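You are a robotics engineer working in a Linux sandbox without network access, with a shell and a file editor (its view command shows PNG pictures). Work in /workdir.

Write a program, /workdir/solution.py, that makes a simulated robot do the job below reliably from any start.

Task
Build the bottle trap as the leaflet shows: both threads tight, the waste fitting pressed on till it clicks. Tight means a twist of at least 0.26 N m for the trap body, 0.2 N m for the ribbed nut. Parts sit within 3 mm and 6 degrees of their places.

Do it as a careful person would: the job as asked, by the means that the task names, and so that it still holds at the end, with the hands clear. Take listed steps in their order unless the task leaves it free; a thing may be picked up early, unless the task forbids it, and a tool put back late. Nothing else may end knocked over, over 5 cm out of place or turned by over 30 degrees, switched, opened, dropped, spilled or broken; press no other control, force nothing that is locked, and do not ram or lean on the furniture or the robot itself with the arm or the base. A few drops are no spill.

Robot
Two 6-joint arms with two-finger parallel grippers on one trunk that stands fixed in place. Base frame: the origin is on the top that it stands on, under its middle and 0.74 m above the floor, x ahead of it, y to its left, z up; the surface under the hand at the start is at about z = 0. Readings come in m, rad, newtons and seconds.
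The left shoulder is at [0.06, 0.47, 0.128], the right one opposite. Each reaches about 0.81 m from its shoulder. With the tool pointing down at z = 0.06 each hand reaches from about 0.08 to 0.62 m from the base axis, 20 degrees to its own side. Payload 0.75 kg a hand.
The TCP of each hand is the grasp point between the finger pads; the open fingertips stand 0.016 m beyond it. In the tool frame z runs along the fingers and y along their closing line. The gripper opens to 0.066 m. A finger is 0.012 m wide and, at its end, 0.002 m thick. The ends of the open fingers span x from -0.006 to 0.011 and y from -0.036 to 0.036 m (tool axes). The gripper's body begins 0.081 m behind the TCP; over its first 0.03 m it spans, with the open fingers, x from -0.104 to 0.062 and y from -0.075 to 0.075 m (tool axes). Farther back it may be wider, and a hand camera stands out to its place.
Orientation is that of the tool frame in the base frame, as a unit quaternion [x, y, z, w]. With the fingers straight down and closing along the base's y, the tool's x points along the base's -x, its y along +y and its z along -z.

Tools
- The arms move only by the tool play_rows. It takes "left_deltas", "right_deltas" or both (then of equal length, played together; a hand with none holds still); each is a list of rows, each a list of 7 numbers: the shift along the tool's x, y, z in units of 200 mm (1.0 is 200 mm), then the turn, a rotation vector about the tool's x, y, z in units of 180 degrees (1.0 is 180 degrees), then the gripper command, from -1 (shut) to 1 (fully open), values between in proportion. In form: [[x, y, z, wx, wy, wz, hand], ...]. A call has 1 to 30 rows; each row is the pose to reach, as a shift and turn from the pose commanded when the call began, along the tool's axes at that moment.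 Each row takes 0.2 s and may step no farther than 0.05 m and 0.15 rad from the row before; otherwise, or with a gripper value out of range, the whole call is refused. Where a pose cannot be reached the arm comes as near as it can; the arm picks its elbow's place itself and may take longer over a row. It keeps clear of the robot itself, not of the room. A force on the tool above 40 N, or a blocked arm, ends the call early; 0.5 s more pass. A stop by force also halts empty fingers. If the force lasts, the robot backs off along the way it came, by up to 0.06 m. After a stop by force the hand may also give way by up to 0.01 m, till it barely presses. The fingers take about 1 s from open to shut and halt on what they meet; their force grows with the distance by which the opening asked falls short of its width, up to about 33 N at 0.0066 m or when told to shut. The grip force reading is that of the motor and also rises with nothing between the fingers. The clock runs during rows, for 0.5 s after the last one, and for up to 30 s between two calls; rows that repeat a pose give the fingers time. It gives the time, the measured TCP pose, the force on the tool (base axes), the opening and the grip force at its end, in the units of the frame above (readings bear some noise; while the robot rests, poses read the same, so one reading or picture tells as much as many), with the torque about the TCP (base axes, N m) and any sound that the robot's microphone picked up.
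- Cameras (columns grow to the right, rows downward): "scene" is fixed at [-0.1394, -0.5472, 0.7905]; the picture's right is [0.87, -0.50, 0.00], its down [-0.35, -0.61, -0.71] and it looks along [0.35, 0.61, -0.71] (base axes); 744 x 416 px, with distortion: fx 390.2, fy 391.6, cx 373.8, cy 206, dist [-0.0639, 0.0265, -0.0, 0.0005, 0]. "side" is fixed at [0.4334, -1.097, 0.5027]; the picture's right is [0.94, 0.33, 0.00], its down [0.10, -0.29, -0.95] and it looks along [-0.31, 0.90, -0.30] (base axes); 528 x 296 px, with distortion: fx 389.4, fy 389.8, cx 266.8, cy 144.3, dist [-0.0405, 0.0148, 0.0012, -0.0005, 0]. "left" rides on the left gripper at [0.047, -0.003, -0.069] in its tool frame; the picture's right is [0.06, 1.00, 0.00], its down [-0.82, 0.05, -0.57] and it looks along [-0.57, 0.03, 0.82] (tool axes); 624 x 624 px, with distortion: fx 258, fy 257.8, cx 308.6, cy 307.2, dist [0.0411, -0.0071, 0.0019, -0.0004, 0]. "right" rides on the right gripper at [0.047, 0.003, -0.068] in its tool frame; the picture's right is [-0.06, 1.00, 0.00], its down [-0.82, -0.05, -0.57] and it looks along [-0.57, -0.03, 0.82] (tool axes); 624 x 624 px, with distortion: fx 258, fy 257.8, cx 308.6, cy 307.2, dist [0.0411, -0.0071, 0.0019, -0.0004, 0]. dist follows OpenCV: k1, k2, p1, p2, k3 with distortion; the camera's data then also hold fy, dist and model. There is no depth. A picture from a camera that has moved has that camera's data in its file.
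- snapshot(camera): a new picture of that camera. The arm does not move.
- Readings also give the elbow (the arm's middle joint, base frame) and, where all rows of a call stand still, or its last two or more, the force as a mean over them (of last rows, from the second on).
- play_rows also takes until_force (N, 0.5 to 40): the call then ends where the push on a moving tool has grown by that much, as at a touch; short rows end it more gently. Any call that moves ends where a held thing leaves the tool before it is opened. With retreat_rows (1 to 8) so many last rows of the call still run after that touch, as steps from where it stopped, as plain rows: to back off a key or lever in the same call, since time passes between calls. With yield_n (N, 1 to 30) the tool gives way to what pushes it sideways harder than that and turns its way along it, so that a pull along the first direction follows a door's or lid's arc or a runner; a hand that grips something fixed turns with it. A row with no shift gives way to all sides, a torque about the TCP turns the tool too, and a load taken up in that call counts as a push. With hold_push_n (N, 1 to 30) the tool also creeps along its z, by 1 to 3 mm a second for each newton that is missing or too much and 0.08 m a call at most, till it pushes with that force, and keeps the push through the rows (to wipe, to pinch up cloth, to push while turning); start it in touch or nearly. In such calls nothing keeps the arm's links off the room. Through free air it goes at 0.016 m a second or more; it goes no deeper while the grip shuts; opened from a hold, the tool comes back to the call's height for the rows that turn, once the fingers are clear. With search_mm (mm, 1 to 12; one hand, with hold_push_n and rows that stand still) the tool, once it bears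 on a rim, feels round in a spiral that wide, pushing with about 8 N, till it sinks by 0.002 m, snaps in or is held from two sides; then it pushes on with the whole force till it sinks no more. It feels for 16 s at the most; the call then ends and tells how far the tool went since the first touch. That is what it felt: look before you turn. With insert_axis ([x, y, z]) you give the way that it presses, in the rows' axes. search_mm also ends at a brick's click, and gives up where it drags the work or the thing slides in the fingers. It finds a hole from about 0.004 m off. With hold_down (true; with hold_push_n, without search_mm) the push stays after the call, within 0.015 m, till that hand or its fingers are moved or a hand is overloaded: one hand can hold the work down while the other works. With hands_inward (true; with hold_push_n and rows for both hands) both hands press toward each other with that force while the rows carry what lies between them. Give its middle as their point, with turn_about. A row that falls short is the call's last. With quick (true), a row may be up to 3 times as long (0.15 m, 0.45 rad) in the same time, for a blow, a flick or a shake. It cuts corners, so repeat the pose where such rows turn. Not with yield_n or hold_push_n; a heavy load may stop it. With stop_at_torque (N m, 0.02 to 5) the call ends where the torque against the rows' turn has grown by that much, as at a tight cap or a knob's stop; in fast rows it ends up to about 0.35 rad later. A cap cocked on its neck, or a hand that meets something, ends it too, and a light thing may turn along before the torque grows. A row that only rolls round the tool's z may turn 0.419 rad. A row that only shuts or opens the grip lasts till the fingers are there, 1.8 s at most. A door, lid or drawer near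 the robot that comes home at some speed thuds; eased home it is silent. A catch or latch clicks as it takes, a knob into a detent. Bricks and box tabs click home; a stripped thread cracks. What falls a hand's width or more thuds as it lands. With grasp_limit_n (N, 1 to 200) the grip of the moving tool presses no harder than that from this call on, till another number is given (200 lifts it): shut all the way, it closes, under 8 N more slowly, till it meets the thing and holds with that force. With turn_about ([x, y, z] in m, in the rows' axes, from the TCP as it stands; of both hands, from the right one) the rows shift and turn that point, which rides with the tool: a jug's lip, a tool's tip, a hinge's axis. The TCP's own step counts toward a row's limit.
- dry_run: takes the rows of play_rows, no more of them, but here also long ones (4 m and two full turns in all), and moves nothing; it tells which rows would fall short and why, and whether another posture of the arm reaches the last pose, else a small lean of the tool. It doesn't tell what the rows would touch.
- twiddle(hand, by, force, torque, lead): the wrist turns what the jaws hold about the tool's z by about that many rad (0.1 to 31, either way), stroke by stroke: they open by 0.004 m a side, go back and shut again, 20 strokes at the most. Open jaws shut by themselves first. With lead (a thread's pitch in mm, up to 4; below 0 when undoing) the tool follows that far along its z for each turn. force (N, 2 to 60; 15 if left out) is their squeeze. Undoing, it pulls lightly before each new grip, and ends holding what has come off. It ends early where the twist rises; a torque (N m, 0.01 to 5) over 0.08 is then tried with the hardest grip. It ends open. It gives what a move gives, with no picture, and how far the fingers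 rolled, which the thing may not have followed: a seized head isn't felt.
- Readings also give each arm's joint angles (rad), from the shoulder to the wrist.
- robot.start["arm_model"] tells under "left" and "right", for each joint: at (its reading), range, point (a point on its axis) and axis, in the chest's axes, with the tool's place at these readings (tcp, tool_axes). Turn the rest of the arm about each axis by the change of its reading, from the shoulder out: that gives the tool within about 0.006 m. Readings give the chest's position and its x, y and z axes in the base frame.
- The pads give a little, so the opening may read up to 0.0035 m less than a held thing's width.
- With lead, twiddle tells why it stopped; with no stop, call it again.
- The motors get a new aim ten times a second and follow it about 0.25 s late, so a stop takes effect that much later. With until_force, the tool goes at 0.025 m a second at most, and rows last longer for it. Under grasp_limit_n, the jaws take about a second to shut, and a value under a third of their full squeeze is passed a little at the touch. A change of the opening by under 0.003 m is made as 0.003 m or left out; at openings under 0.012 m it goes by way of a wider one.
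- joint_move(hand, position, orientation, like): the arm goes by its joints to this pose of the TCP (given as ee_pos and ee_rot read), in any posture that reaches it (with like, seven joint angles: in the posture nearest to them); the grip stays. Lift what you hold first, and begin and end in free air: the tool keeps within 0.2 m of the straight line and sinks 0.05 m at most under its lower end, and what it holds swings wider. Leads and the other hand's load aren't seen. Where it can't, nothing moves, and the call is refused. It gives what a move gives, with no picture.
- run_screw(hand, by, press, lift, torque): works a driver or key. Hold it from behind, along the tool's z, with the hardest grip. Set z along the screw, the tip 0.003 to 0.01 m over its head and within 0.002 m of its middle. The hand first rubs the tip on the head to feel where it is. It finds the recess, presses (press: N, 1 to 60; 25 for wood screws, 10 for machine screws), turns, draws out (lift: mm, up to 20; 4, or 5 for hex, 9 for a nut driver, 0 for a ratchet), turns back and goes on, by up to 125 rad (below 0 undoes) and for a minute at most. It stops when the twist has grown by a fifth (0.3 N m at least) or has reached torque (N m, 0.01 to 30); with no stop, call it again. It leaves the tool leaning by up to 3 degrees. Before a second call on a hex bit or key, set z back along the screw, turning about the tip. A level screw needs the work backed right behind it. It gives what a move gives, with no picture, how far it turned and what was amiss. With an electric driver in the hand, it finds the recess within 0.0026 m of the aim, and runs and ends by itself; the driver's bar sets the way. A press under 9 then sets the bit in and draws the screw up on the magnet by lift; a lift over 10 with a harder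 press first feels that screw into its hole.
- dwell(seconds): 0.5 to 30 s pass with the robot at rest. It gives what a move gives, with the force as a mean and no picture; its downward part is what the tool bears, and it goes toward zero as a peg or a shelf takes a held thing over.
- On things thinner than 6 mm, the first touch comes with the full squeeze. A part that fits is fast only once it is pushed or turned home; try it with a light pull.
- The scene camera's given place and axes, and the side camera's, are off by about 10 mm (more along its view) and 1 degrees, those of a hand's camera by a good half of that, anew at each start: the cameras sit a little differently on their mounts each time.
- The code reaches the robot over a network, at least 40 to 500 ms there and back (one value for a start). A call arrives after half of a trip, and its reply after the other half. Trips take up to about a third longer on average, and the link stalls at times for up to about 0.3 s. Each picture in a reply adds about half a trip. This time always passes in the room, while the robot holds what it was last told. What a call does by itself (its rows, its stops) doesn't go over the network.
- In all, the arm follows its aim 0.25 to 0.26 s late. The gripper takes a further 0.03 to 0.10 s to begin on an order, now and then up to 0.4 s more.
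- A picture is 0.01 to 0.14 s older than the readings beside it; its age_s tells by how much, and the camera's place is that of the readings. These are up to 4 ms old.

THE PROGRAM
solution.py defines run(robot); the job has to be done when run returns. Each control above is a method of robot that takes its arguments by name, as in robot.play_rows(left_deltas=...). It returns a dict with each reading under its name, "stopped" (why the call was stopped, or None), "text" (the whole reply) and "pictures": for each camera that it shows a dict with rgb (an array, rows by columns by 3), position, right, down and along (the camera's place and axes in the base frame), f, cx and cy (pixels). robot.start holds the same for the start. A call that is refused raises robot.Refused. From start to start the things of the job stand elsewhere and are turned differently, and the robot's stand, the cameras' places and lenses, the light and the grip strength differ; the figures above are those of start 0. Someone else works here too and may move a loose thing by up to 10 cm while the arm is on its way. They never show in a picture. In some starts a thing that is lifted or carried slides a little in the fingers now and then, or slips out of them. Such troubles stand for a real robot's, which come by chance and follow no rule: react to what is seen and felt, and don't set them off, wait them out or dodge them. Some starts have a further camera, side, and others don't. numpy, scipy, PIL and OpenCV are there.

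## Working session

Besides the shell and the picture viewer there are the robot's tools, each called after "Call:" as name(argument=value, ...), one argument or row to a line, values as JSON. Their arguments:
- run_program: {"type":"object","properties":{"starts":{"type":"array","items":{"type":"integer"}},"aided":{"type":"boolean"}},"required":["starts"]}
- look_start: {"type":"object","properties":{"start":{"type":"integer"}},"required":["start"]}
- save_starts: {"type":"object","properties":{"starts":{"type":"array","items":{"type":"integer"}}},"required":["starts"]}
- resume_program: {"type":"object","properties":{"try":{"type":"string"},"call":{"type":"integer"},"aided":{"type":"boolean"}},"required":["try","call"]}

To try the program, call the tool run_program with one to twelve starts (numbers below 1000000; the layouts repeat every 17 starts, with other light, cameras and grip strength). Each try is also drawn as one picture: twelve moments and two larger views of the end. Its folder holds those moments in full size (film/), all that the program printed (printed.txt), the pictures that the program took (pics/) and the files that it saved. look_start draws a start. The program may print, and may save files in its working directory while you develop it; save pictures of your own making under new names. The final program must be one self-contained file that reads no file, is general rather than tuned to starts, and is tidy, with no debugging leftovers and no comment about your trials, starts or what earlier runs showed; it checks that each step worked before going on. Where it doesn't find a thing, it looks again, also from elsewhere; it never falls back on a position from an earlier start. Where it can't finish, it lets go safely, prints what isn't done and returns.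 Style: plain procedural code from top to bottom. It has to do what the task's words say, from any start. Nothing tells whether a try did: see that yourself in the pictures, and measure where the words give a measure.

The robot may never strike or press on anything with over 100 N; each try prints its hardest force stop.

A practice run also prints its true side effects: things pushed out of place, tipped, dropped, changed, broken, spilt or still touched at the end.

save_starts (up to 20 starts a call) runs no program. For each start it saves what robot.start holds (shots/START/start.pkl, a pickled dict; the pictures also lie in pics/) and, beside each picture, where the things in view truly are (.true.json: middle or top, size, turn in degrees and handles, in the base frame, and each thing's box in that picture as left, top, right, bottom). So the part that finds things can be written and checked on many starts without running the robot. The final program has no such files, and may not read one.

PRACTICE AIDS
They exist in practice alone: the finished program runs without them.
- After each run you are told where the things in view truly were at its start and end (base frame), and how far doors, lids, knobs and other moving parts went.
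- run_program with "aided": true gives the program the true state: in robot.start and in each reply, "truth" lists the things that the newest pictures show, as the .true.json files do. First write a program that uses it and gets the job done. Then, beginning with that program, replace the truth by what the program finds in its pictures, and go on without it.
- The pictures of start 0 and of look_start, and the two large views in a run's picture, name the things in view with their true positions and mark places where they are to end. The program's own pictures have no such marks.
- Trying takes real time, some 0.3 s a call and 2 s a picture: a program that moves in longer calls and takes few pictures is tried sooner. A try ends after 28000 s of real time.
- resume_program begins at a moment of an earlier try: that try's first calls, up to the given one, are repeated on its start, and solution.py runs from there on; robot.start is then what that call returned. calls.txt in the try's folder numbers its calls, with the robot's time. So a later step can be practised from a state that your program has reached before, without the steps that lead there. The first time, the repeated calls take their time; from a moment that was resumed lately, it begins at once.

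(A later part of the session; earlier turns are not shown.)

```bash
cd /workdir; cat dev/room.py
```

```text
# ---------------------------------------------------------------- getting about

SIDE = {'left': 1, 'right': -1}
BENCH = np.array([0.165, 0.0, 0.0])
WIDE = 0.066
GIRTH = {name: 1e-3 * max(r for r, _ in section) for name, section in SECTIONS.items()}


def box(x, y, z):
    steps = [np.linspace(*span, max(2, int((span[1] - span[0]) / 0.014) + 1)) for span in (x, y, z)]
    return np.array(np.meshgrid(*steps)).reshape(3, -1).T


def hand_points(width):
    """Points on the fingers, the gripper's body, the cameras and the wrist, in the tool's frame."""
    tip = np.array([[-0.002, 0, 0.016], [0.009, 0, 0.016], [-0.002, 0.003, 0.016], [0.009, 0.003, 0.016]])
    knuckle = np.array([[-0.027, 0.005, -0.05], [0.03, 0.005, -0.05], [-0.02, 0.032, -0.05], [0.03, 0.032, -0.05]])
    finger = np.vstack([np.linspace(tip, knuckle, 8).reshape(-1, 3), box((-0.025, 0.028), (0.005, 0.036), (-0.08, -0.05))])
    finger += [0, width / 2, 0]
    return np.vstack([finger, finger * [1, -1, 1], box((-0.035, 0.035), (-0.075, 0.075), (-0.11, -0.081)),
                      box((-0.104, -0.04), (-0.024, 0.024), (-0.13, -0.09)), box((0.035, 0.064), (-0.02, 0.02), (-0.09, -0.063)),
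                      box((-0.035, 0.035), (-0.035, 0.035), (-0.23, -0.125))])


def shell(name):
    """Points on a part's walls."""
    angles, points = np.radians(np.arange(0, 360, 30)), []
    for piece, inner in PIECES[name]:
        section = 1e-3 * np.array(SECTIONS[piece], float)
        for a, b in zip(section, np.roll(section, -1, 0)):
            for r, z in np.linspace(a, b, 1 + int(abs(b[1] - a[1]) / 0.02), endpoint=False):
                points.append(carry(inner, np.c_[r * np.cos(angles), r * np.sin(angles), np.full(12, z)]))
    return np.vstack(points)


def burden(hand, width):
    """Points on the hand and on what it holds, in the tool's frame."""
    if hand not in S['held']:
        return hand_points(width)
    name, T = S['held'][hand]
    return np.vstack([hand_points(width), carry(T, shell(name))])


def beyond(lengths):
    """How far the nearest point stays from a body, given by how much each lies beyond its sides."""
    return (np.linalg.norm(np.maximum(lengths, 0), axis=1) + np.minimum(lengths.max(1), 0)).min()


def gaps(points):
    """How far these points stay from the mast, the places where the leaflet may lean, the arms' bases and each part."""
    x, y, z = points.T
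    found = {'mast': (np.hypot(x, y) - np.where(z < 0.1, 0.05, 0.03)).min(),
             'leaflet': np.maximum(0.2 + 0.4 * z - np.abs(x - 0.115), np.abs(y) - 0.34).min(),
             'bases': beyond(np.c_[np.hypot(x - SHOULDER['left'][0], np.abs(y) - SHOULDER['left'][1]) - 0.09 - 0.02 * (z < 0.04), z - 0.17])}
    for name, T in S['things'].items():
        for piece, inner in PIECES[name]:
            x, y, z = carry(np.linalg.inv(T @ inner), points).T
            gap = beyond(np.c_[np.hypot(x, y) - GIRTH[piece], np.abs(z - HEIGHT[piece] / 2) - HEIGHT[piece] / 2])
            found[name] = min(gap, found.get(name, gap))
    return found


def clearance(points, but=None):
    return min(gap for name, gap in gaps(points).items() if name != but)


def off_ridges(points):
    """How far these points stay from the trays' rims, ribs and pegs."""
    return min(beyond(np.abs(carry(np.linalg.inv(T), points)) - size) for T, size in S['ridges'])


def ground(p):
    """The point of the table or of a tray's floor under this place."""
    return np.r_[p[:2], FLOOR * (off_trays(p) < 0)]


def arm_points(hand):
    """Points round an arm's links and on its hand, as it stands."""
    T = frame(*pose(hand))
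    links = np.linspace([SHOULDER[hand], S['now'][hand + '_elbow']], [S['now'][hand + '_elbow'], carry(T, -LINKS[5])], 12)
    sleeve = 0.045 * np.r_[np.eye(3), -np.eye(3)]
    return np.vstack([(links.reshape(-1, 1, 3) + sleeve).reshape(-1, 3), carry(T, burden(hand, opening(hand)))])


def off_trays(p):
    """How far a place lies outside the trays (below 0 on one of them)."""
    return min((np.abs(carry(np.linalg.inv(T), p)[:2]) - TRAY[:2]).max() for T in S['trays'].values())


def attains(hand, q, p):
    return bool((q > LIMITS[0]).all() and (q < LIMITS[1]).all() and np.linalg.norm(truly(hand, q)[0] - p) < 1e-4)


def reachable(hand, p, R):
    return attains(hand, posture(hand, p, R), p)


def passable(hand, path):
    """Whether the arm can follow this path of joint readings clear of the robot itself."""
    sync(hand)
    rows = np.array(rows_for(hand, path)[hand + '_deltas'])
    for before, row in zip(rows, rows[1:]):
        if np.linalg.norm(row[3:6] - before[3:6]) > 1:
            row[3:6] *= 1 - 2 / np.linalg.norm(row[3:6])
    text = call('dry_run', **{hand + '_deltas': rows.tolist()})['text']
    if 'fall short' in text: print('   dry', mm(truly(hand, path[-1])[0]), text[:38], text[text.find('('):][:120])  #D
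    return 'fall short' not in text


def route(hand, p, R, lift=0.0, strict=False):
    """A way up, across and down by at least lift to a pose, as postures; None where there is none.

    It goes no higher than it takes to pass clear of the parts, and round the mast if need be.
    If not strict, the best way is taken even where it may graze a part.
    """
    if not (reachable(hand, p, R) and reachable(hand, p + UP * lift, R)):
        return None
    p0, R0 = pose(hand)
    points, neighbour = burden(hand, opening(hand)), cKDTree(arm_points(other(hand)))

    def margins(path):
        swept = np.vstack([carry(frame(*truly(hand, q)[:2]), points) for q in path])
        apart = neighbour.query(swept, distance_upper_bound=0.05)[0].min()
        return np.array([swept[:, 2].min() - 0.015, apart - 0.015, *gaps(swept).values()])

    def across(way):
        return np.vstack([np.linspace(a, b, 24 // (len(way) - 1) + 1)[:-1] for a, b in zip(way, way[1:])] + way[-1:])

    first, last, ways = joints(hand), posture(hand, p, R), []
    wanted = np.minimum(np.minimum(margins([first]), margins([last])) - 0.003, 0.022)
    wanted[4:] = 0.018
    a, b = first, posture(hand, p + UP * lift, R)
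    for height in np.arange(min(p0[2], p[2], 0.3), 0.31, 0.015):
        ends = [np.r_[end[:2], max(end[2], height)] for end in (p0, p + UP * lift)]
        higher = solve(hand, ends[0], R0, a)
        if np.abs(higher - a).max() < 0.3 and attains(hand, higher, ends[0]):
            a = higher
        if reachable(hand, ends[1], R):
            b = posture(hand, ends[1], R)
        middle, axes, _ = truly(hand, (a + b) / 2)
        hubs = [np.array([0.2, np.clip(y, -0.25, 0.25), middle[2]]) for y in (middle[1], max(p0[1], p[1], key=abs))]
        for detour in [[], *([posture(hand, hub, axes)] for hub in hubs if reachable(hand, hub, axes))]:
            way = [a, *detour, b]
            lack = np.maximum(wanted - margins(across(way)), 0) * np.where(np.arange(len(wanted)) == 2, 0.5, 1)
            ways.append((lack.max() + 0.015 * height + 0.001 * len(detour), lack, way))
            if lack[2] < 0.001:
                break
        if lack.max() < 0.002:
            break
    for _, lack, way in sorted(ways, key=lambda option: option[0])[:3]:
        if not (strict and lack[4:].max() > 0.019) and passable(hand, [(first + way[0]) / 2, *across(way), (way[-1] + last) / 2, last]):
            if lack.max() > 0.006: print('   route', hand, len(way), 'lack', mm(lack), mm(p), 'height', mm(truly(hand, way[0])[0][2]))  #D
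            return [*way, last]
    return None


def travel(hand, p, R, way=None):
    way = way or route(hand, p, R)
    need(way, f'a place is beyond the {hand} arm')
    top, axes, _ = truly(hand, way[0])
    if top[2] > pose(hand)[0][2] + 0.001:
        line(hand, top, axes)
    for q in way[1:-1]:
        swing(hand, q)
    if truly(hand, way[-2])[0][2] > p[2] + 0.001:
        line(hand, p, R)


def visit(hand, p, yaw=0.0, pitch=0.0, lean=0.0):
    """Go to a place above the parts, if it can be reached; the angles are in degrees, yaw counted from the arm's bearing."""
    p = np.array(p, float)
    R = down(bearing(hand, p) + SIDE[hand] * np.radians(yaw), np.radians(pitch), SIDE[hand] * np.radians(lean))
    way = clearance(carry(frame(p, R), hand_points(WIDE)), 'leaflet') > 0.012 and route(hand, p, R, strict=True)
    if way:
        travel(hand, p, R, way)
    return bool(way)


def park(hand):
    p = np.array([0.2, SIDE[hand] * 0.45, 0.3])
    if np.linalg.norm(pose(hand)[0] - p) > 0.02:
        travel(hand, p, down(bearing(hand, p)))


def views_from(hand, spot, stations):
    """Look from each station: x and y (to the hand's own side) from the spot, height, and the angles of visit."""
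    return [look(hand) for x, y, z, *angles in stations if visit(hand, [spot[0] + x, spot[1] + SIDE[hand] * y, z], *angles)]


# ---------------------------------------------------------------- keeping track of the parts

SURE, SEEN = 0.45, 0.32

# Levels of a part's base on the stack: where it has to be lined up, where it is let go, and where it is home.
LEVELS = {'ring': (0.048, 0.047, 0.036), 'body': (0.048, 0.046, 0.04), 'tube': (0.118, 0.049, 0.0482),
          'washer': (0.1732, 0.1225, 0.1207), 'nut': (0.154, 0.112, 0.1055), 'fitting': (0.1732, 0.1535, 0.151),
          'strainer': (0.195, 0.1815, 0.181)}


def calibrate_on_tray(hand):
    """Calibrate one arm on the tray beside it; gives the views, a picture of the fingers alone and the tray's pose."""
    views = views_from(hand, [0.14, SIDE[hand] * 0.23], [(0, 0, 0.28, 0), (0, 0, 0.26, -85), (0, 0, 0.26, 85)])
    need(views, f'the {hand} hand does not get above its tray')
    tray = max((find_tray(view) for view in views), key=lambda guess: guess[0])[1]
    views += views_from(hand, tray[:2, 3], [(0.02, -0.03, 0.2, 165, -10), (-0.02, 0.09, 0.2, 0, 15), (0.07, 0.02, 0.21, 0, 0, -25),
                                            (-0.06, 0.02, 0.21, 0, 0, 25), (0, -0.04, 0.24, 0, -25), (0, -0.17, 0.2, 0)])
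    shadow = {hand: dict(views[0], rgb=np.uint8(np.sort([view['rgb'] for view in views], 0)[-3:].mean(0)))}
    calibrate([], shadow, {}, [45, 30, 15, 8, 4, 2])
    guesses = [find_tray(view) for view in views[:3]]
    best = int(np.argmax([match for match, _ in guesses]))
    views.insert(0, views.pop(best))
    tray = {hand: guesses[best][1]}
    for count in (1, 2, 3, 4, 6, len(views)):
        calibrate(views[:count], shadow, tray, [30, 20, 10, 4] if count < 4 else [15, 6, 3])
    park(hand)
    return views, shadow, tray


def note_ridges():
    """Keep, as boxes, the trays' rims, the ribs on which the rubber rings lie and the peg on which the tube stands."""
    S['ridges'] = [(T @ frame(side * TRAY[:3] * axis), np.where(axis, 0.003, TRAY[:3]))
                   for T in S['trays'].values() for side in (-0.98, 0.98) for axis in np.eye(3)[:2]]
    for name, size in (('ring', (0.007, 0.036, RIB)), ('washer', (0.007, 0.026, RIB)), ('tube', (0.013, 0.013, 0.018))):
        T = S['things'].get(name)
        if T is not None and T[2, 2] > 0.9 and off_trays(T[:3, 3]) < 0:
            S['ridges'].append((frame(T[:3, 3] * [1, 1, 0], S['trays'][nearest_hand(T[:3, 3])][:3, :3]), size))


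def survey():
    """Calibrate both arms and find all parts."""
    views, shadows, trays = [], {}, {}
    S.update(things={}, lost={}, cal={hand: np.zeros(15) for hand in HANDS})
    for hand in HANDS:
        rise(hand, max(0.3 - pose(hand)[0][2], 0))
    for hand in HANDS:
        park(hand)
    for hand in HANDS:
        seen, shadow, tray = calibrate_on_tray(hand)
        views += seen
        shadows.update(shadow)
        trays.update(tray)
    calibrate(views, shadows, trays, [15, 8, 4, 2])
    for name in ('ring', 'washer', 'nut', 'cup', 'tube', 'fitting', 'body', 'strainer'):
        T, share = find(name, views, S['things'])
        print('  found', name, mm(T[:3, 3]), round(T[2, 2], 2), round(share, 2))  #D
        if share > SURE:
            S['things'][name] = T
        else:
            lose(name, BENCH)
    for hand in HANDS:
        views += views_from(hand, S['things'].get('cup', frame(BENCH))[:2, 3], [
            (0, 0.01, 0.22, 0), (0.02, 0, 0.14, 90), (0.02, 0, 0.14, -90), (0, 0.02, 0.13, 0), (0, 0.05, 0.17, 0, 30), (0, 0.01, 0.19, 165)])
        park(hand)
    things = {**trays, **S['things']}
    shares = calibrate(views, shadows, things, [6, 3, 2])
    S['trays'], S['things'] = {hand: things.pop(hand) for hand in HANDS}, things
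    S['holder'] = nearest_hand(sum((T[:3, 3] * (1 if name in ('ring', 'body', 'tube') else -1) for name, T in things.items() if name != 'cup'), BENCH))
    note_ridges()
    print('  shares', np.round(np.percentile([s for s in shares if s], [10, 50, 90]), 2))  #D
    need(np.median([share for share in shares if share]) > SURE, 'the cameras do not agree on the trays')


def lose(name, place):
    S['things'].pop(name, None)
    S['lost'][name] = place


def nearest_hand(p):
    return HANDS[int(p[1] < 0)]


def on_stack(level):
    return S['things']['stack'] @ frame(UP * level)


def seek(name):
    """Look for a part that has gone, first round its last place and then all over the table; it may have dropped into its seat."""
    views, last = [], S['lost'][name]
    S['seeks'] += 1
    skew, high = 17 * (S['seeks'] % 3 - 1), 0.22 + max(HEIGHT.get('stack', 0) - 0.165, 0)
    for spot in (last, BENCH + [0, 0.04, 0], BENCH - [0, 0.04, 0], *(T[:3, 3] for T in S['trays'].values())):
        hand = nearest_hand(spot)
        spot = np.clip(spot[:2], [0.13, -0.3], [0.22, 0.3])
        views += views_from(hand, spot, [(0, 0.03, high + 0.03, skew), (0.03, 0.03, high + 0.02, 80 + skew), (0, 0.08, high, skew, 20),
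                                         (0.03, 0.03, high + 0.02, skew - 80), (0, -0.02, high + 0.03, skew, -25), (0.04, 0.05, high, 150)])
        park(hand)
        if views:
            missing(views)
        entry, _, home = LEVELS.get(name, (0, 0, 0))
        seat = [on_stack(level) for level in np.arange(home, entry, 0.005) if 'stack' in S['things']]
        T, share = find(name, views[-12:], S['things'], seat)
        print('  sought', name, mm(T[:3, 3]), round(T[2, 2], 2), round(share, 2), len(views)); tell(name)  #D
        if share < SURE:
            continue
        del S['lost'][name]
        at = carry(np.linalg.inv(on_stack(0)), T[:3, 3]) if seat else np.ones(3)
        if np.hypot(*at[:2]) < 0.006 and T[2, 2] > 0.9 and at[2] < entry - 0.001:
            return seated(name, T, at[2])
        S['things'][name] = T
        return
    lose(name, BENCH)


def around(name, view):
    """The parts that may hide this one in the view."""
    held = [(part, frame(*pose(hand)) @ T) for hand, (part, T) in S['held'].items()]
    return [(part, T) for part, T in [*S['things'].items(), *held] if part != name]


def sight(name, view, span=0.008):
    """Put a part's place right by this view."""
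    T = S['things'][name]
    if name == 'stack' and S['steady']:
        spread = [0.002, 0.002, 0.0005, 0.015, 0.015, 0.1]
    elif T[2, 2] < 0.997:
        spread = [0.002, 0.002, 0.001, 0.04, 0.04, 0.06]
    else:
        spread = [0.002, 0.002, 0.0005, 0, 0, 0.1 * (name in ('body', 'stack'))]
    P, share = locate(name, [T], view, (span, span, 0), spread, around(name, view))
    print('   sight', name, mm(P[:3, 3]), 'moved', mm(P[:3, 3] - T[:3, 3]), 'tilt', np.degrees(P[:2, 2]).round(1), round(share, 2))  #D
    if share < SEEN:
        lose(name, T[:3, 3])
    need(share >= SEEN, f'the {name} is not where it was')
    S['things'][name] = P


def missing(views, but=None):
    """The parts that should show in these views and don't; they count as lost from now on."""
    gone = []
    for name, T in S['things'].items():
        view = clearest(views, carry(T, UP * HEIGHT[name] / 2), 1)[0]
        eye, others = np.linalg.inv(camera(view)), around(name, view)
        middle = carry(eye @ T, UP[None] * HEIGHT[name] / 2)
        if name == but or (name == 'stack' and S['steady']) or np.linalg.norm(middle) > 0.35 or not in_sight(view, middle, [])[0]:
            continue
        if len(part_outline(view, name, eye @ T, [(part, eye @ P) for part, P in others])[1]) > 60:
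            share = refine(name, T, [view], (0.002, 0.002, 0.001, 0, 0, 0), others=others)[1]
            if share < 0.4: print('   doubt', name, round(share, 2))  #D
            if share < 0.2:
                gone.append(name)
    for name in gone:
        lose(name, S['things'][name][:3, 3])
    return gone


def inspect(hand, view):
    """See how the part sits in the fingers, where it may have slid or swung; tells whether it is there."""
    name, T = S['held'][hand]
    span, spread = (0.004, 0.004, 0.004), (0.002, 0.002, 0.002, 0.05, 0.05, 0.05)
    if name in HUE:
        span, spread = (0.003, 0, 0.001), (0.002, 0.0004, 0.0008, 0.03, 0.03, 0)
    P, share = locate(name, [T], view, span, spread, held=True)
    if share < SURE + 0.1:
        pivots = [frame(PAD) @ frame(0, turn([0, angle, 0])) @ frame(-PAD) for angle in np.arange(-0.45, 0.5, 0.1)]
        slid, more = locate(name, [pivot @ T for pivot in pivots], view, (0.006, span[1] / 2, 2 * span[2]),
                            (*spread[:4], 0.05, spread[5]), held=True)
        if more > max(share + 0.1, SURE):
            P, share = slid, more
    share *= name not in HUE or tint(name, tool(view) @ P, [view])
    print('   held', name, mm(P[:3, 3]), 'tilt', np.degrees(P[:2, 2]).round(1), 'moved', mm(P[:3, 3] - T[:3, 3]), 'w', opening(hand), round(share, 2))  #D
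    if share >= SEEN:
        S['held'][hand] = name, P
    return share >= SEEN


def join(name, level):
    """Count the part as a piece of the stack, with its base at this level; with None, no longer."""
    S['stack'] = {part: z for part, z in {**S['stack'], name: level}.items() if z is not None}
    PIECES['stack'] = [(piece, frame(UP * z) @ inner) for part, z in S['stack'].items() for piece, inner in PIECES[part]]
    HEIGHT['stack'] = max(z + HEIGHT[part] for part, z in S['stack'].items())


def seated(name, T, level):
    """The same for a part that has the pose T; the body's outlet tells how the stack is turned."""
    if name == 'body':
        S['things']['stack'][:3, :3] = upright(T)[:3, :3]
    join(name, LEVELS[name][2] if name in HUE else max(level, LEVELS[name][2]))


def rest_of_stack(name):
    return [(part, on_stack(level)) for part, level in S['stack'].items() if part != name]


def gauge(name, view, span=0.004, aside=0.0):
    """The pose of one piece of the stack, fitted by itself, and the share of its outline that was found."""
    T, others = on_stack(S['stack'][name]), rest_of_stack(name)
    free, tilt = 0.0004 + aside / 2, 0.03 * (name in HUE)
    P, share = locate(name, [T], view, (aside, aside, span), (free, free, 0.003, tilt, tilt, 0.1 * (name == 'body')), others)
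    print('   gauge', name, mm(P[:3, 3]), 'moved', mm(P[:3, 3] - T[:3, 3]), round(share, 2), name in HUE and tint(name, P, [view], others))  #D
    return P, share * (name not in HUE or tint(name, P, [view], others))
```

```bash
cd /workdir; cat dev/eye.py dev/cal.py dev/parts.py
```

```text
# ---------------------------------------------------------------- the hand cameras

def frame(p, R=np.eye(3)):
    T = np.eye(4)
    T[:3, :3], T[:3, 3] = R, p
    return T


def carry(T, points):
    return points @ T[:3, :3].T + T[:3, 3]


def shifted(T, x):
    """The pose T moved by x[:3] and turned by x[3:] about its own place."""
    return frame(T[:3, 3] + x[:3], turn(x[3:]) @ T[:3, :3])


def aslant(angle, heading):
    """Axes whose z leans by this angle toward this heading."""
    return turn(UP * heading) @ turn([0, angle, 0])


def axes_along(axis):
    return aslant(np.arccos(np.clip(axis[2], -1, 1)), np.arctan2(axis[1], axis[0]))


def upright(T):
    return frame(T[:3, 3], aslant(0, np.arctan2(T[1, 0], T[0, 0])))


def lattice(*steps):
    return np.stack(np.meshgrid(*steps, indexing='ij'), -1)


def learn_mounts(start):
    S['mount'] = {}
    for hand in HANDS:
        picture = start['pictures'][hand]
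        axes = np.array([picture['right'], picture['down'], picture['along']]).T
        given = frame(picture['position'], Rotation.from_matrix(axes).as_matrix())
        S['mount'][hand] = np.linalg.inv(frame(*chain(hand, joints(hand))[:2])) @ given


def mount(hand):
    """The camera in the tool's frame."""
    T, cal = S['mount'][hand], S['cal'][hand]
    return frame(T[:3, 3] + cal[6:9], turn(cal[9:12]) @ T[:3, :3])


def tool(view):
    return frame(*truly(view['hand'], view['q'])[:2])


def camera(view):
    return tool(view) @ mount(view['hand'])


def make_view(hand, picture, q, width):
    lens = (picture['f'], picture.get('fy', picture['f']), picture['cx'], picture['cy'], picture.get('dist', np.zeros(5)))
    return {'hand': hand, 'q': q, 'width': width, 'lens': lens, 'rgb': picture['rgb']}


def look(hand):
    call('dwell', seconds=1.0)
    picture = call('snapshot', camera=hand)['pictures'][hand]
    return make_view(hand, picture, joints(hand), opening(hand))


def project(view, points):
    """Pixels of points given in the camera's frame."""
    fx, fy, cx, cy, (k1, k2, p1, p2, _) = view['lens']
    depth = np.maximum(points[..., 2], 1e-3)
    x, y = points[..., 0] / depth, points[..., 1] / depth
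    r2 = np.minimum(x * x + y * y, 4.0)
    k = 1 + k1 * r2 + k2 * r2 * r2
    return np.stack([fx * (x * k + 2 * p1 * x * y + p2 * (r2 + 2 * x * x)) + cx,
                     fy * (y * k + p1 * (r2 + 2 * y * y) + 2 * p2 * x * y) + cy], -1)


def sample(image, pixels):
    pixels = np.clip(pixels, -10, 2000).astype(np.float32)
    return cv2.remap(image, pixels[..., 0], pixels[..., 1], cv2.INTER_LINEAR)


def normals(view, points, tangents):
    """Pixels of edge points, and the edges' normals in the picture."""
    pixels = project(view, points)
    along = project(view, points + 1e-4 * tangents) - pixels
    along /= np.linalg.norm(along, axis=-1, keepdims=True) + 1e-12
    return pixels, np.stack([-along[..., 1], along[..., 0]], -1)


def seek_edges(view, pixels, across, reach, polarity):
    """How far along its normal each point's edge lies, and how distinct it is (0 to 1)."""
    if 'smooth' not in view:
        view['smooth'] = cv2.GaussianBlur(view['rgb'].astype(np.float32), (0, 0), 0.6)
    step = 0.5 if reach < 8 else 1.0
    offsets = np.arange(-reach - 2 * step, reach + 2.1 * step, step)
    grid = pixels[:, None] + offsets[:, None] * across[:, None]
    along = (across[:, ::-1] * [1, -1])[:, None]
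    profile = sum(sample(view['smooth'], grid + k * along) for k in (-1.2, 0, 1.2)) / 3
    slope = (profile[:, 2:] - profile[:, :-2]) / (2 * step)
    slope = polarity * slope.mean(-1) if polarity else np.sqrt((slope ** 2).mean(-1))
    before, middle, after = slope[:, :-2], slope[:, 1:-1], slope[:, 2:]
    contrast = middle / (profile[:, 2:-2].mean(-1) + 40)
    merit = np.sqrt(np.maximum(contrast, 0)) * (middle >= before) * (middle > after) / (1 + (offsets[2:-2] / reach) ** 2)
    best = np.arange(len(pixels)), merit.argmax(1)
    bend = np.maximum(2 * middle[best] - before[best] - after[best], 1e-6)
    shift = offsets[2:-2][best[1]] + step * np.clip(0.5 * (after[best] - before[best]) / bend, -0.5, 0.5)
    clear = (merit[best] > 0) * contrast[best] ** 2
    return shift, clear / (clear + (0.08 if polarity else 0.03) ** 2)


def fit(x, spread, staged, outlines, reaches, centre=None):
    """Adjust x until the outlines lie on the edges in the pictures.

    staged(x) gives, for each sighting, the thing's pose in the camera's frame; outlines(poses) gives its view, edge
    points, their tangents and their polarity. Returns x and, for each sighting, the share of its outline that was found.
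    """
    centre = x.copy() if centre is None else centre
    free = np.eye(len(x))[np.array(spread) > 0]
    spread = free @ spread
    for reach in reaches:
        poses = staged(x)
        found = []
        for T, (view, points, tangents, polarity) in zip(poses, outlines(poses)):
            if len(points) < 6:
                found.append(None)
                continue
            pixels, across = normals(view, carry(T, points), tangents @ T[:3, :3].T)
            shift, clear = seek_edges(view, pixels, across, reach, polarity)
            found.append((view, points, across, (pixels * across).sum(1) + shift, clear))
        nudged = [staged(x + 1e-5 * unit) for unit in free]
        rates = [np.array([(moved[k] - T)[:3] for moved in nudged]) / 1e-5 for k, T in enumerate(poses)]
        for scale in np.geomspace(reach / 2, max(0.6, reach / 8), 4):
            H, g, shares = np.diag(spread ** -2.0), free @ (centre - x) / spread ** 2, []
            for T, rate, match in zip(staged(x), rates, found):
                if match is None:
                    shares.append(0.0)
                    continue
                view, points, across, goal, clear = match
                seen = carry(T, points)
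                miss = goal - (project(view, seen) * across).sum(1)
                pull = np.c_[across, -(across * seen[:, :2]).sum(1) / seen[:, 2]] * view['lens'][0] / seen[:, 2:]
                J = (pull[:, :, None] * np.c_[points, np.ones(len(points))][:, None]).reshape(-1, 12) @ rate.reshape(-1, 12).T
                weight = clear / (1 + (miss / scale) ** 2) ** 2
                trust = weight / (scale ** 2 * (2 + len(points) / 60))
                H, g = H + J.T @ (J * trust[:, None]), g + J.T @ (miss * trust)
                shares.append(float(np.mean(clear / (1 + (miss / 1.2) ** 4))))
            x = x + np.linalg.solve(H, g) @ free
    return x, shares


# ---------------------------------------------------------------- fingers and trays, which calibrate the arms

FINGER = 1e-3 * np.array([[-19.0, 6.4, -70.9], [-22.0, 7.9, -60.2], [-26.28, 6.93, -53.45], [-1.17, -0.1, 14.55],
                          [8.48, 0.36, 16.49], [18.41, 24.43, -35.57], [29.3, 22.2, -49.9], [26.8, 26.0, -59.2], [19.8, 34.0, -71.9]])
TRAY = np.array([0.1, 0.135, 0.013, 0.002, 0.0015])
CAL_SPREAD = np.r_[np.radians([0.8, 0.6, 0.6, 2.5, 2.5, 2.5]), [0.006] * 3, np.radians([0.6] * 3), 0.004, 0.002, 0.002]


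def finger_points(view, side):
    return (FINGER + [0, view['width'] / 2, 0]) * [1, side, 1]


def unhidden(view, pixels):
    """Which pixels lie in the picture and clear of the fingers."""
    if 'free' not in view:
        height, width = view['rgb'].shape[:2]
        free = np.zeros((height, width), np.uint8)
        free[4:-4, 4:-4] = 1
        for side in (-1, 1):
            corners = project(view, carry(np.linalg.inv(mount(view['hand'])), finger_points(view, side)))
            cv2.fillPoly(free, [np.int32(corners)], 0)
            cv2.polylines(free, [np.int32(corners)], True, 0, 11)
        view['free'] = free
    return sample(view['free'], pixels.reshape(-1, 1, 2)).reshape(pixels.shape[:-1]) > 0 if pixels.size else np.zeros(0, bool)


def finger_outline(view):
    points, tangents = [], []
    for side in (-1, 1):
        corners = finger_points(view, side)
        for a, b, count in ((2, 3, 30), (3, 4, 4), (4, 5, 30)):
            points.append(np.linspace(corners[a], corners[b], count + 2)[1:-1])
            tangents.append(np.tile(side * (corners[a] - corners[b]) / np.linalg.norm(corners[a] - corners[b]), (count, 1)))
    return view, np.vstack(points), np.vstack(tangents), 1


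def tray_outline(view, T):
    eye = np.linalg.inv(T)[:3, 3]
    points, tangents = [], []
    for out, half, length in (((1, 0, 0), *TRAY[:2]), ((0, 1, 0), *TRAY[1::-1]), ((-1, 0, 0), *TRAY[:2]), ((0, -1, 0), *TRAY[1::-1])):
        out = np.array(out, float)
        beyond = eye @ out - half
        radius = TRAY[4] if beyond > 0 else TRAY[3]
        level = radius if beyond > 0 else TRAY[2] - radius
        slant = np.arctan2(-beyond, eye[2] - level)
        middle = out * (half - radius + radius * np.cos(slant)) + UP * (level + radius * np.sin(slant))
        steps = np.arange(0.02 - length, length - 0.019, 0.005)
        points.append(middle + steps[:, None] * np.cross(UP, out))
        tangents.append(np.tile(np.cross(UP, out), (len(steps), 1)))
    points, tangents = np.vstack(points), np.vstack(tangents)
    seen = carry(T, points)
    keep = (seen[:, 2] > 0.03) & unhidden(view, project(view, seen))
    return view, points[keep], tangents[keep], 1


def overhead(view, image, height, corner, shape, step):
    """The picture as it falls on a level plane, in rows along x, and where it is valid."""
    x, y = np.meshgrid(corner[0] + step * np.arange(shape[0]), corner[1] + step * np.arange(shape[1]), indexing='ij')
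    seen = carry(np.linalg.inv(camera(view)), np.stack([x, y, np.full(x.shape, height)], -1))
    pixels = project(view, seen)
    unhidden(view, pixels[:1, :1])
    return sample(image, pixels), (seen[..., 2] > 0.03) & (sample(view['free'], pixels) > 0)


def find_tray(view):
    """How well the dark tray on this hand's side stands out from the light table (0 to 1), and its rough place."""
    shoulder = SHOULDER[view['hand']]
    step, corner = 0.005, np.array([-0.2, shoulder[1] / 2 - 0.35])
    flat, valid = overhead(view, view['rgb'].mean(-1).astype(np.float32), 0.008, corner, (160, 140), step)
    light = np.float32(valid * np.clip((flat / np.percentile(flat[valid], 85) - 0.58) / 0.12, -1, 1))
    x, y = np.meshgrid(corner[0] + step * np.arange(160), corner[1] + step * np.arange(140), indexing='ij')
    possible = (np.hypot(x - shoulder[0], y - shoulder[1]) > 0.16) & (np.hypot(x, y) > 0.13) & (y * shoulder[1] > 0)
    x, y = np.meshgrid(*[step * np.arange(-42, 43)] * 2, indexing='ij')
    best = (-1, None)
    for yaw in np.radians(np.arange(0, 180, 3)):
        outside = np.maximum(np.abs(x * np.cos(yaw) + y * np.sin(yaw)) - TRAY[0], np.abs(y * np.cos(yaw) - x * np.sin(yaw)) - TRAY[1])
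        pattern = np.where(outside > 0, 1.0 * (outside < 0.025), -0.3 - 0.7 * (outside > -0.025))
        match = possible * cv2.filter2D(light, -1, np.float32(pattern / np.abs(pattern).sum()), borderType=cv2.BORDER_CONSTANT)
        cell = np.unravel_index(match.argmax(), match.shape)
        if match[cell] > best[0]:
            best = (match[cell], frame([*(corner + step * np.array(cell)), 0], turn([0, 0, yaw])))
    return best


# ---------------------------------------------------------------- the parts

# Sections through the parts' walls: (radius, height) in mm, outward along the base and up the outside.
SECTIONS = {
    'cup': [(0, 0), (25.8, 0), (28.2, 3.7), (28, 35.8), (24, 35.8), (23.8, 47.8), (21, 46.9), (21, 5.4), (0, 5.4)],
    'ring': [(24.9, 0), (28.3, 0), (28.5, 4), (24.7, 4)],
    'body': [(24.6, 0), (28.6, 0), (28.6, 16.5), (28.1, 17), (28.1, 58), (26.6, 62), (19.3, 63.5), (19.3, 78), (16.4, 78),
             (16.4, 58), (24.6, 58)],
    'outlet': [(13, 22), (16, 22), (16, 55.5), (13, 55.5)],
    'tube': [(13.1, 0), (16.1, 0), (16.1, 69.8), (19, 69.8), (19, 72.5), (16.1, 72.5), (16.1, 125), (13.1, 124.4)],
    'washer': [(16.9, 0), (19.3, 0), (19.5, 6), (16.5, 6)],
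    'nut': [(20.2, 0), (24.5, 0), (24.6, 26), (16.5, 26), (17, 22.4), (20.2, 22.4)],
    'fitting': [(16.6, 0), (20.1, 0), (20.1, 20), (23.2, 29), (23.4, 42), (29, 43), (29.1, 44.3), (22.6, 46), (20.4, 42),
                (20.4, 30), (13, 30), (13, 22), (16.4, 22)],
    'strainer': [(0, 0), (19.5, 0), (19.5, 8), (18.2, 10), (6.5, 10), (6.5, 33), (5.8, 34), (0, 34)],
}
MARKS = {'tube': [(16.1, 100.5), (16.1, 103)]}
OUTLET = frame([0, 0, 0.036], turn([0, np.pi / 2, 0]))
PIECES = {name: [(name, np.eye(4))] for name in SECTIONS}
PIECES['body'].append(('outlet', OUTLET))
GRAIN = 0.00025


def solid(name):
    """The section as a raster, a little shrunk, for telling what it hides."""
    rasters = S.setdefault('solid', {})
    if name not in rasters:
        raster = np.zeros((520, 130), np.uint8)
        cv2.fillPoly(raster, [np.int32(np.round(1e-3 * np.array(SECTIONS[name]) / GRAIN + [0, 2]))], 1)
        rasters[name] = cv2.erode(raster, np.ones((3, 3), np.uint8))
    return rasters[name]


def blocked(name, points, eye):
    """Which of these points the piece hides from the eye, all in the piece's frame."""
    height = 1e-3 * max(z for _, z in SECTIONS[name])
    ray = eye - points
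    length = np.linalg.norm(ray, axis=1, keepdims=True)
    ray = ray / length
    middle = UP * height / 2
    bound = np.hypot(height / 2, 0.03)
    nearest = ((middle - points) * ray).sum(1)
    near = np.flatnonzero((np.linalg.norm(points + nearest[:, None] * ray - middle, axis=1) < bound) & (nearest > -bound))
    hidden = np.zeros(len(points), bool)
    if len(near):
        steps = np.maximum(nearest[near] - bound, 0.0008)[:, None] + np.arange(0, 2 * bound, 0.0012)
        path = points[near, None] + np.minimum(steps, length[near])[..., None] * ray[near, None]
        cells = np.stack([np.hypot(path[..., 0], path[..., 1]), path[..., 2]], -1) / GRAIN + [0, 2]
        hidden[near] = sample(solid(name), cells).any(1)
    return hidden


def contours(name, eye, gap):
    """Points and tangents of a piece's rims and flanks as seen from the eye, about gap apart."""
    section = 1e-3 * np.array(SECTIONS[name], float)
    walls = np.roll(section, -1, 0) - section
    outward = walls[:, ::-1] * [1, -1] / np.linalg.norm(walls, axis=1, keepdims=True)
    distance, toward = np.hypot(eye[0], eye[1]), np.arctan2(eye[1], eye[0])
    rims = [(corner, outward[k - 1], outward[k]) for k, corner in enumerate(section) if corner[0] > 0]
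    rims += [(1e-3 * np.array(mark), np.array([1.0, 0.0]), np.array([1.0, 0.0])) for mark in MARKS.get(name, [])]
    points, tangents = [], []
    for (r, z), before, after in rims:
        angles = np.linspace(0, 2 * np.pi, max(16, int(2 * np.pi * r / gap)), endpoint=False)
        facing = [nr * (distance * np.cos(angles - toward) - r) + nz * (eye[2] - z) > 0 for nr, nz in (before, after)]
        convex = before[0] * after[1] - before[1] * after[0] > 0
        sharp = before @ after < 0.6 or before @ after == 1
        angles = angles[(facing[0] & facing[1] & sharp) | ((facing[0] ^ facing[1]) & convex)]
        points.append(np.c_[r * np.cos(angles), r * np.sin(angles), np.full(len(angles), z)])
        tangents.append(np.c_[-np.sin(angles), np.cos(angles), np.zeros(len(angles))])
    for start, wall, (nr, nz) in zip(section, walls, outward):
        count = int(np.linalg.norm(wall) / gap)
        grazing = (nr * start[0] - nz * (eye[2] - start[1])) / (nr * distance) if nr > 0.3 else 1
        if count and abs(grazing) < 1:
            r, z = (start + (np.arange(count)[:, None] + 0.5) / count * wall).T
            for angle in toward + np.array([-1, 1]) * np.arccos(grazing):
                points.append(np.c_[r * np.cos(angle), r * np.sin(angle), z])
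                tangents.append(np.tile([-nz * np.cos(angle), -nz * np.sin(angle), nr], (count, 1)))
    return np.vstack(points), np.vstack(tangents)


def in_sight(view, points, parts):
    """Which points of the camera's frame are hidden neither by the fingers nor by these parts, given as (name, pose)."""
    keep = (points[:, 2] > 0.02) & unhidden(view, project(view, points))
    for part, where in parts:
        for piece, inner in PIECES[part]:
            back = np.linalg.inv(where @ inner)
            keep[keep] = ~blocked(piece, carry(back, points[keep]), back[:3, 3])
    return keep


def part_outline(view, name, T, others=(), spacing=3.0):
    """The visible edges of a part whose pose in the camera's frame is T, among other parts that may hide it."""
    eye = np.linalg.inv(T)[:3, 3]
    gap = max(0.0012, spacing * np.linalg.norm(eye) / view['lens'][0])
    points, tangents = [], []
    for piece, inner in PIECES[name]:
        p, t = contours(piece, carry(np.linalg.inv(inner), eye), gap)
        points.append(carry(inner, p))
        tangents.append(t @ inner[:3, :3].T)
    points, tangents = np.vstack(points), np.vstack(tangents)
    keep = in_sight(view, carry(T, points), [(name, T), *others])
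    return view, points[keep], tangents[keep], 0
```

```bash
cd /workdir; cat dev/find.py; cat dev/e3.py; cat dev/sub.py
```

```text
# ---------------------------------------------------------------- finding parts

HEIGHT = {name: 1e-3 * max(z for _, z in section) for name, section in SECTIONS.items()}
FLOOR, RIB = 0.004, 0.012
AREA, CELL = (np.array([-0.15, -0.5]), (480, 800)), 0.00125
LYING = {'cup': 90, 'body': 90, 'tube': 87.6, 'nut': 90, 'fitting': 78, 'strainer': 118}
HUE = {'ring': np.array([-1.0, 0.0, 1.0]), 'washer': np.array([1.0, -1.0, 0.0])}


def directions(image, faint):
    """The direction of edges, as cosine and sine of twice their normal's angle, fading where they are faint."""
    flat = cv2.GaussianBlur(np.log(np.float32(image) + 40), (0, 0), 0.8)
    gx, gy = cv2.Sobel(flat, -1, 1, 0) / 8, cv2.Sobel(flat, -1, 0, 1) / 8
    xx, xy, yy = (cv2.transform(product, np.full((1, 3), 1 / 3)) for product in (gx * gx, gx * gy, gy * gy))
    return np.dstack([xx - yy, 2 * xy]) / (xx + yy + faint ** 2)[..., None]


def grain(views, height):
    """The direction of edges on a level plane, over all views."""
    total, count = np.zeros((2, *AREA[1]), np.float32), np.ones(AREA[1], np.float32)
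    for view in views:
        eye = camera(view)[:3, 3]
        sight = eye[2] - height
        low, high = (np.int32(np.clip((eye[:2] + side * sight - AREA[0]) / CELL, 0, AREA[1])) for side in (-1, 1))
        if (high - low).min() < 10:
            continue
        flat, valid = overhead(view, view['rgb'].astype(np.float32), height, AREA[0] + CELL * low, high - low, CELL)
        total[:, low[0]:high[0], low[1]:high[1]] += valid * directions(flat.transpose(1, 0, 2), 0.03).T
        count[low[0]:high[0], low[1]:high[1]] += valid
    return total / count


def peaks(match, count):
    """The highest matches on the plane, each with its place."""
    found = []
    for _ in range(count):
        i, j = np.unravel_index(match.argmax(), match.shape)
        found.append((float(match[i, j]), AREA[0] + CELL * np.array([i, j])))
        match[max(i - 8, 0):i + 9, max(j - 8, 0):j + 9] = -1
    return found


def agreement(fields, points, normal_angles):
    """For each place, how well edges through these points, with these normals, agree with the field that goes with each."""
    match = np.zeros((AREA[1][0] - 120, AREA[1][1] - 120), np.float32)
    for field, (i, j), angle in zip(fields, np.int32(np.round(points[:, :2] / CELL)) + 60, normal_angles):
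        for channel, wave in zip(field, (np.cos, np.sin)):
            cv2.scaleAdd(channel[i:i + match.shape[0], j:j + match.shape[1]], wave(2 * angle) / len(points), match, match)
    return np.pad(match, 60)


def rim_places(views, piece, z, height):
    """Places, each with its match, where the views show the rims that a piece has at z lying level at this height."""
    radii = [1e-3 * r for r, level in SECTIONS[piece] if abs(level - z) < 1.8 and r > 10]
    angles = np.tile(np.radians(np.arange(0, 360, 3)), len(radii))
    points = np.repeat(radii, 120)[:, None] * np.c_[np.cos(angles), np.sin(angles)]
    return peaks(agreement([grain(views, height)] * len(points), points, angles), 5)


def standing_guesses(name, views, bases=(FLOOR, 0.0)):
    piece, inner = max(PIECES[name], key=lambda entry: entry[1][2, 3] + HEIGHT[entry[0]] * entry[1][2, 2])
    top = max(z for r, z in SECTIONS[piece] if r > 10)
    found = [(match, frame([*place, base])) for base in bases for match, place in rim_places(views, piece, top, base + inner[2, 3] + top / 1000)]
    return [T for _, T in sorted(found, key=lambda guess: -guess[0])[:6]]


def leaning_guesses(name, views):
    pivot = frame(UP * 0.8 * HEIGHT[name])
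    return [T @ pivot @ frame(0, aslant(0.22, heading)) @ np.linalg.inv(pivot)
            for T in standing_guesses(name, views, [0.008])[:3] for heading in np.radians(np.arange(0, 360, 72))]


def inverted_guesses(name, views):
    height = FLOOR / 2 + HEIGHT[name]
    places = rim_places(views, name, 0, height) if name in ('cup', 'nut', 'fitting') else []
    return [frame([*place, height], aslant(np.pi, 0)) for _, place in places]


def coloured(name, colours):
    colours = np.float32(colours)
    return colours @ HUE[name] / (colours.max(-1) + 10)


def ring_guesses(name, views):
    """Circles through the places where the views agree on thin lines in a rubber ring's colour."""
    masks = [cv2.morphologyEx(np.uint8(coloured(name, view['rgb']) > 0.35), cv2.MORPH_TOPHAT, np.ones((25, 25))) for view in views]

    def votes(points, width):
        total = np.zeros(points.shape[:-1])
        for view, mask in zip(views, masks):
            if mask.any():
                pixels = project(view, carry(np.linalg.inv(camera(view)), points)).reshape(-1, points.shape[2], 2)
                total += sample(cv2.dilate(mask, np.ones((width, width))), pixels).reshape(total.shape)
        return total

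    room = lattice(np.arange(-0.12, 0.42, 0.006), np.arange(-0.48, 0.48, 0.006), np.arange(0.002, 0.19, 0.006))
    density, guesses = uniform_filter(np.maximum(votes(room, 5) - 1, 0) ** 3, 9, mode='constant'), []
    for _ in range(3):
        middle = room.reshape(-1, 3)[density.argmax()]
        density[np.linalg.norm(room - middle, axis=-1) < 0.06] = 0
        near = middle + lattice(*[np.arange(-0.045, 0.045, 0.0015)] * 3)
        count = votes(near, 1)
        for share in (0.55, 0.8):
            cloud = near[count >= max(share * count.max(), 2)]
            if len(cloud) > 30:
                normal = np.linalg.eigh(np.cov(cloud.T))[1][:, 0]
                R = axes_along(np.copysign(1, normal[2]) * normal)
                flat = (cloud - cloud.mean(0)) @ R[:, :2]
                centre = np.linalg.lstsq(np.c_[2 * flat, np.ones(len(flat))], (flat ** 2).sum(1), rcond=None)[0][:2]
                for part in (1.0, 0.7, 0.4):
                    axes = aslant(part * np.arccos(R[2, 2]), np.arctan2(R[1, 2], R[0, 2]))
                    guesses.append(frame(cloud.mean(0) + R[:, :2] @ centre - axes[:, 2] * HEIGHT[name] / 2, axes))
    return guesses


def lying_guesses(name, views):
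    if name == 'stack':
        return [T @ frame(-UP * S['stack']['body']) for T in lying_guesses('body', views)] if 'body' in S['stack'] else []
    R = turn([0, np.radians(LYING[name]), 0])
    lowest = 1e-3 * min(r * R[2, 0] + z * R[2, 2] for r, z in SECTIONS[name])
    T = frame([-R[0, 2] * HEIGHT[name] / 2, 0, FLOOR / 2 - lowest], R)
    points, tangents = contours(name, R[2], 0.003)
    keep = ~blocked(name, points, R[2]) & (np.abs(tangents @ R[2]) < 0.5)
    points, tangents = carry(T, points[keep]), tangents[keep] @ R.T
    levels = np.round(points[:, 2] / 0.004)
    fields = {level: cv2.GaussianBlur(grain(views, 0.004 * level).T, (0, 0), 1.0).T for level in set(levels)}
    fields = {level: np.ascontiguousarray(field / (np.hypot(*field) + 0.15)) for level, field in fields.items()}
    found = []
    for heading in np.radians(np.arange(0, 360, 5)):
        spin = frame(0, turn(UP * heading))
        match = agreement([fields[level] for level in levels], carry(spin, points), np.arctan2(tangents[:, 0], -tangents[:, 1]) + heading)
        found += [(score, frame([*place, 0]) @ spin @ T) for score, place in peaks(match, 2)]
    guesses = []
    for score, P in sorted(found, key=lambda guess: -guess[0]):
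        if len(guesses) < 8 and all(np.linalg.norm(P[:3, 3] - Q[:3, 3]) > 0.01 or P[:3, 2] @ Q[:3, 2] < 0.95 for Q in guesses):
            guesses.append(P)
            if S.get('verbose'): print('      guess', mm(P[:3, 3]), round(score, 2))  #D
    return guesses


def refine(name, T, views, spread, reaches=(4, 2), others=(), held=False):
    """Fit a part's pose (in the tool's frame if held) to the views; also gives the share of its outline that was found."""
    eyes = [np.linalg.inv(mount(view['hand']) if held else camera(view)) for view in views]
    around = [[(part, np.linalg.inv(camera(view)) @ where) for part, where in others] for view in views]
    counts = []

    def outlines(poses):
        seen = [part_outline(view, name, P, near) for view, P, near in zip(views, poses, around)]
        counts[:] = [len(outline[1]) for outline in seen]
        return seen

    x, shares = fit(np.zeros(6), spread, lambda x: [eye @ shifted(T, x) for eye in eyes], outlines, reaches)
    return shifted(T, x), float(np.dot(shares, counts) / (sum(counts) + 20))


def locate(name, guesses, view, span, spread, others=(), held=False):
    """Like refine for one view, but first scanning round each guess by this span."""
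    eye = np.linalg.inv(mount(view['hand']) if held else camera(view))
    near = [(part, np.linalg.inv(camera(view)) @ where) for part, where in others]
    field = cv2.GaussianBlur(directions(view['rgb'], 0.015), (0, 0), 0.8)
    steps = lattice(*[np.arange(-size, size + 1e-6, 0.0008) for size in span]).reshape(-1, 3)
    starts = []
    for T in guesses:
        _, points, tangents, _ = part_outline(view, name, eye @ T, near, 7.0)
        if len(points) < 10:
            continue
        nx, ny = normals(view, carry(eye @ T, points), tangents @ (eye @ T)[:3, :3].T)[1].T
        match = np.einsum('spc,pc->s', sample(field, project(view, carry(eye, carry(T, points) + steps[:, None]))),
                          np.c_[nx * nx - ny * ny, 2 * nx * ny]) / (len(points) + 10)
        for _ in range(3):
            step = steps[match.argmax()]
            starts.append((match.max(), shifted(T, np.r_[step, 0, 0, 0])))
            match[np.linalg.norm(steps - step, axis=1) < 0.002] = -1
    fits = [refine(name, T, [view], spread, (3, 2, 2), others, held) for _, T in sorted(starts, key=lambda start: -start[0])[:4]]
    return max(fits, key=lambda result: result[1], default=(guesses[0], 0.0))


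def clearest(views, p, count):
    """The views that show this place largest."""
    def size(view):
        seen = carry(np.linalg.inv(camera(view)), p + 0.02 * np.r_[np.eye(3), -np.eye(3)])
        return np.mean(unhidden(view, project(view, seen)) & (seen[:, 2] > 0.03)) ** 2 / np.linalg.norm(seen[0])
    return sorted(views, key=size)[-count:]


def tint(name, T, views, others=()):
    """Whether a rubber ring's own colour shows along its top."""
    r = 1e-3 * np.mean([r for r, _ in SECTIONS[name]])
    angles = np.radians(np.arange(0, 360, 10))
    colours = [np.zeros(3)]
    for view in views:
        eye = np.linalg.inv(camera(view))
        points = carry(eye @ T, np.c_[r * np.cos(angles), r * np.sin(angles), np.full(36, HEIGHT[name])])
        keep = in_sight(view, points, [(part, eye @ where) for part, where in others])
        colours += list(sample(view['rgb'], project(view, points)[None])[0][keep])
    return np.median(coloured(name, colours)) > 0.25


def aim_outlet(T, outlet, views):
    """Turn a part about its axis so that its outlet lies where the views show it."""
    def match(P):
        total = []
        for view in views:
            seen = np.linalg.inv(camera(view)) @ P
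            _, points, tangents, _ = part_outline(view, 'outlet', seen @ outlet, [('barrel', seen)])
            if len(points):
                shift, clear = seek_edges(view, *normals(view, carry(seen @ outlet, points), tangents @ (seen @ outlet)[:3, :3].T), 3, 0)
                total += list(clear ** 3 / (1 + (shift / 2) ** 2))
        return sum(total) / (len(total) + 30)
    turned = [T @ frame(0, turn(UP * angle)) for angle in np.radians(np.arange(0, 360, 6))]
    return max((P for P in turned if P[2, 0] > -0.4), key=match)


def find(name, views, known, hints=()):
    """The best pose for a part in these views, away from the known parts, and the share of its outline that was found."""
    PIECES['barrel'] = [(piece, inner) for piece, inner in PIECES[name] if piece != 'outlet']
    others, best = list(known.items()), (np.eye(4), 0.0)
    kinds = [ring_guesses] if name in HUE else [standing_guesses, lying_guesses, inverted_guesses, leaning_guesses]
    for guesses in [lambda *_: hints, *kinds]:
        for T in guesses(name, views) if best[1] < 0.66 else []:
            middle = carry(T, UP * HEIGHT[name] / 2)
            if name not in HUE and any(np.linalg.norm(carry(P, UP * HEIGHT[part] / 2) - middle) < 0.025 for part, P in others):
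                continue
            near, tilt = clearest(views, middle, 4), 0.08 * (abs(T[2, 2]) < 1)
            T, share = refine('barrel', T, near, [0.004, 0.004, 0.003, tilt, tilt, tilt], (5, 3, 2), others)
            if S.get('verbose'): print('     ',guesses.__name__,name,np.round(T[:3,3]*1000),round(np.degrees(np.arccos(min(T[2,2],1)))),round(share,2))  #D
            if share > best[1] and (name not in HUE or tint(name, T, near, others)):
                best = (upright(T) if T[2, 2] > 0.997 else T, share)
    if 'outlet' in dict(PIECES[name]) and best[1]:
        near = clearest(views, carry(best[0], UP * HEIGHT[name] / 2), 5)
        spread = [0.002] * 3 + [0.06 * (best[0][2, 2] < 0.997)] * 2 + [0.08]
        best = refine(name, aim_outlet(best[0], dict(PIECES[name])['outlet'], near), near, spread, others=others)
    return best


def calibrate(views, shadows, things, reaches):
    """Fit joint offsets, camera mounts and the things' poses to the views of the things and of the fingers."""
    hands, names, first = list(shadows), list(things), dict(things)
    pairs = [(view, name) for view in views for name in names
             if name not in PIECES or np.linalg.norm(camera(view)[:3, 3] - things[name][:3, 3]) < 0.42]

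    def staged(x):
        S['cal'].update(zip(hands, x[:15 * len(hands)].reshape(-1, 15)))
        things.update({name: shifted(first[name], step) for name, step in zip(names, x[15 * len(hands):].reshape(-1, 6))})
        eyes = {id(view): np.linalg.inv(camera(view)) for view in views}
        return [np.linalg.inv(mount(hand)) for hand in hands] + [eyes[id(view)] @ things[name] for view, name in pairs]

    def outlines(poses):
        seen = [finger_outline(shadows[hand]) for hand in hands]
        for (view, name), T in zip(pairs, poses[len(hands):]):
            eye = T @ np.linalg.inv(things[name])
            others = [(part, eye @ things[part]) for part in names if part in PIECES and part != name]
            seen.append(part_outline(view, name, T, others) if name in PIECES else tray_outline(view, T))
        return seen

    spread = [CAL_SPREAD] * len(hands)
    for name in names:
        if name not in PIECES:
            spread.append([0.05, 0.05, 0, 0, 0, 0.2])
        else:
            spread.append([0.01, 0.01, 0.002, 0, 0, 0.1 * (name == 'body')] if things[name][2, 2] > 0.9 else [0.01] * 3 + [0.1] * 3)
    x = np.concatenate([S['cal'][hand] for hand in hands] + [np.zeros(6 * len(names))])
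    x, shares = fit(x, np.concatenate(spread), staged, outlines, reaches, np.zeros(len(x)))
    staged(x)
    for view in views:
        view.pop('free', None)
    return shares

resume('052_start86','4',5)
STEPS=STEPS[:6]
PATIENCE=4
_hook=hook_on
def hook_on(hand):
    global DIP
    while True:
        k=S['k']=S.get('k',-1)+1
        a=k*np.pi/2; size=0 if k in(0,) or k>8 else 0.0012; DIP=0.003 if k<5 or k>8 else 0.002
        ERR[0]=size*np.array([np.cos(a),np.sin(a),0])
        print('TRIAL',k,mm(ERR[0]),DIP)
        _hook(hand)
        if k>8: return
        rise(hand,0.018)
def sub(path, old, new, count=1):
    path='/workdir/dev/'+path
    s=open(path).read()
    assert old in s, (path, old)
    open(path,'w').write(s.replace(old,new,count))
def func(path, name, new):
    import re
    path='/workdir/dev/'+path
    s=open(path).read()
    m=re.search(r'^def '+name+r'\(.*?(?=^\n\n|\Z)',s,re.S|re.M)
    assert m,name
    open(path,'w').write(s[:m.start()]+new.strip('\n')+'\n'+s[m.end():])
```

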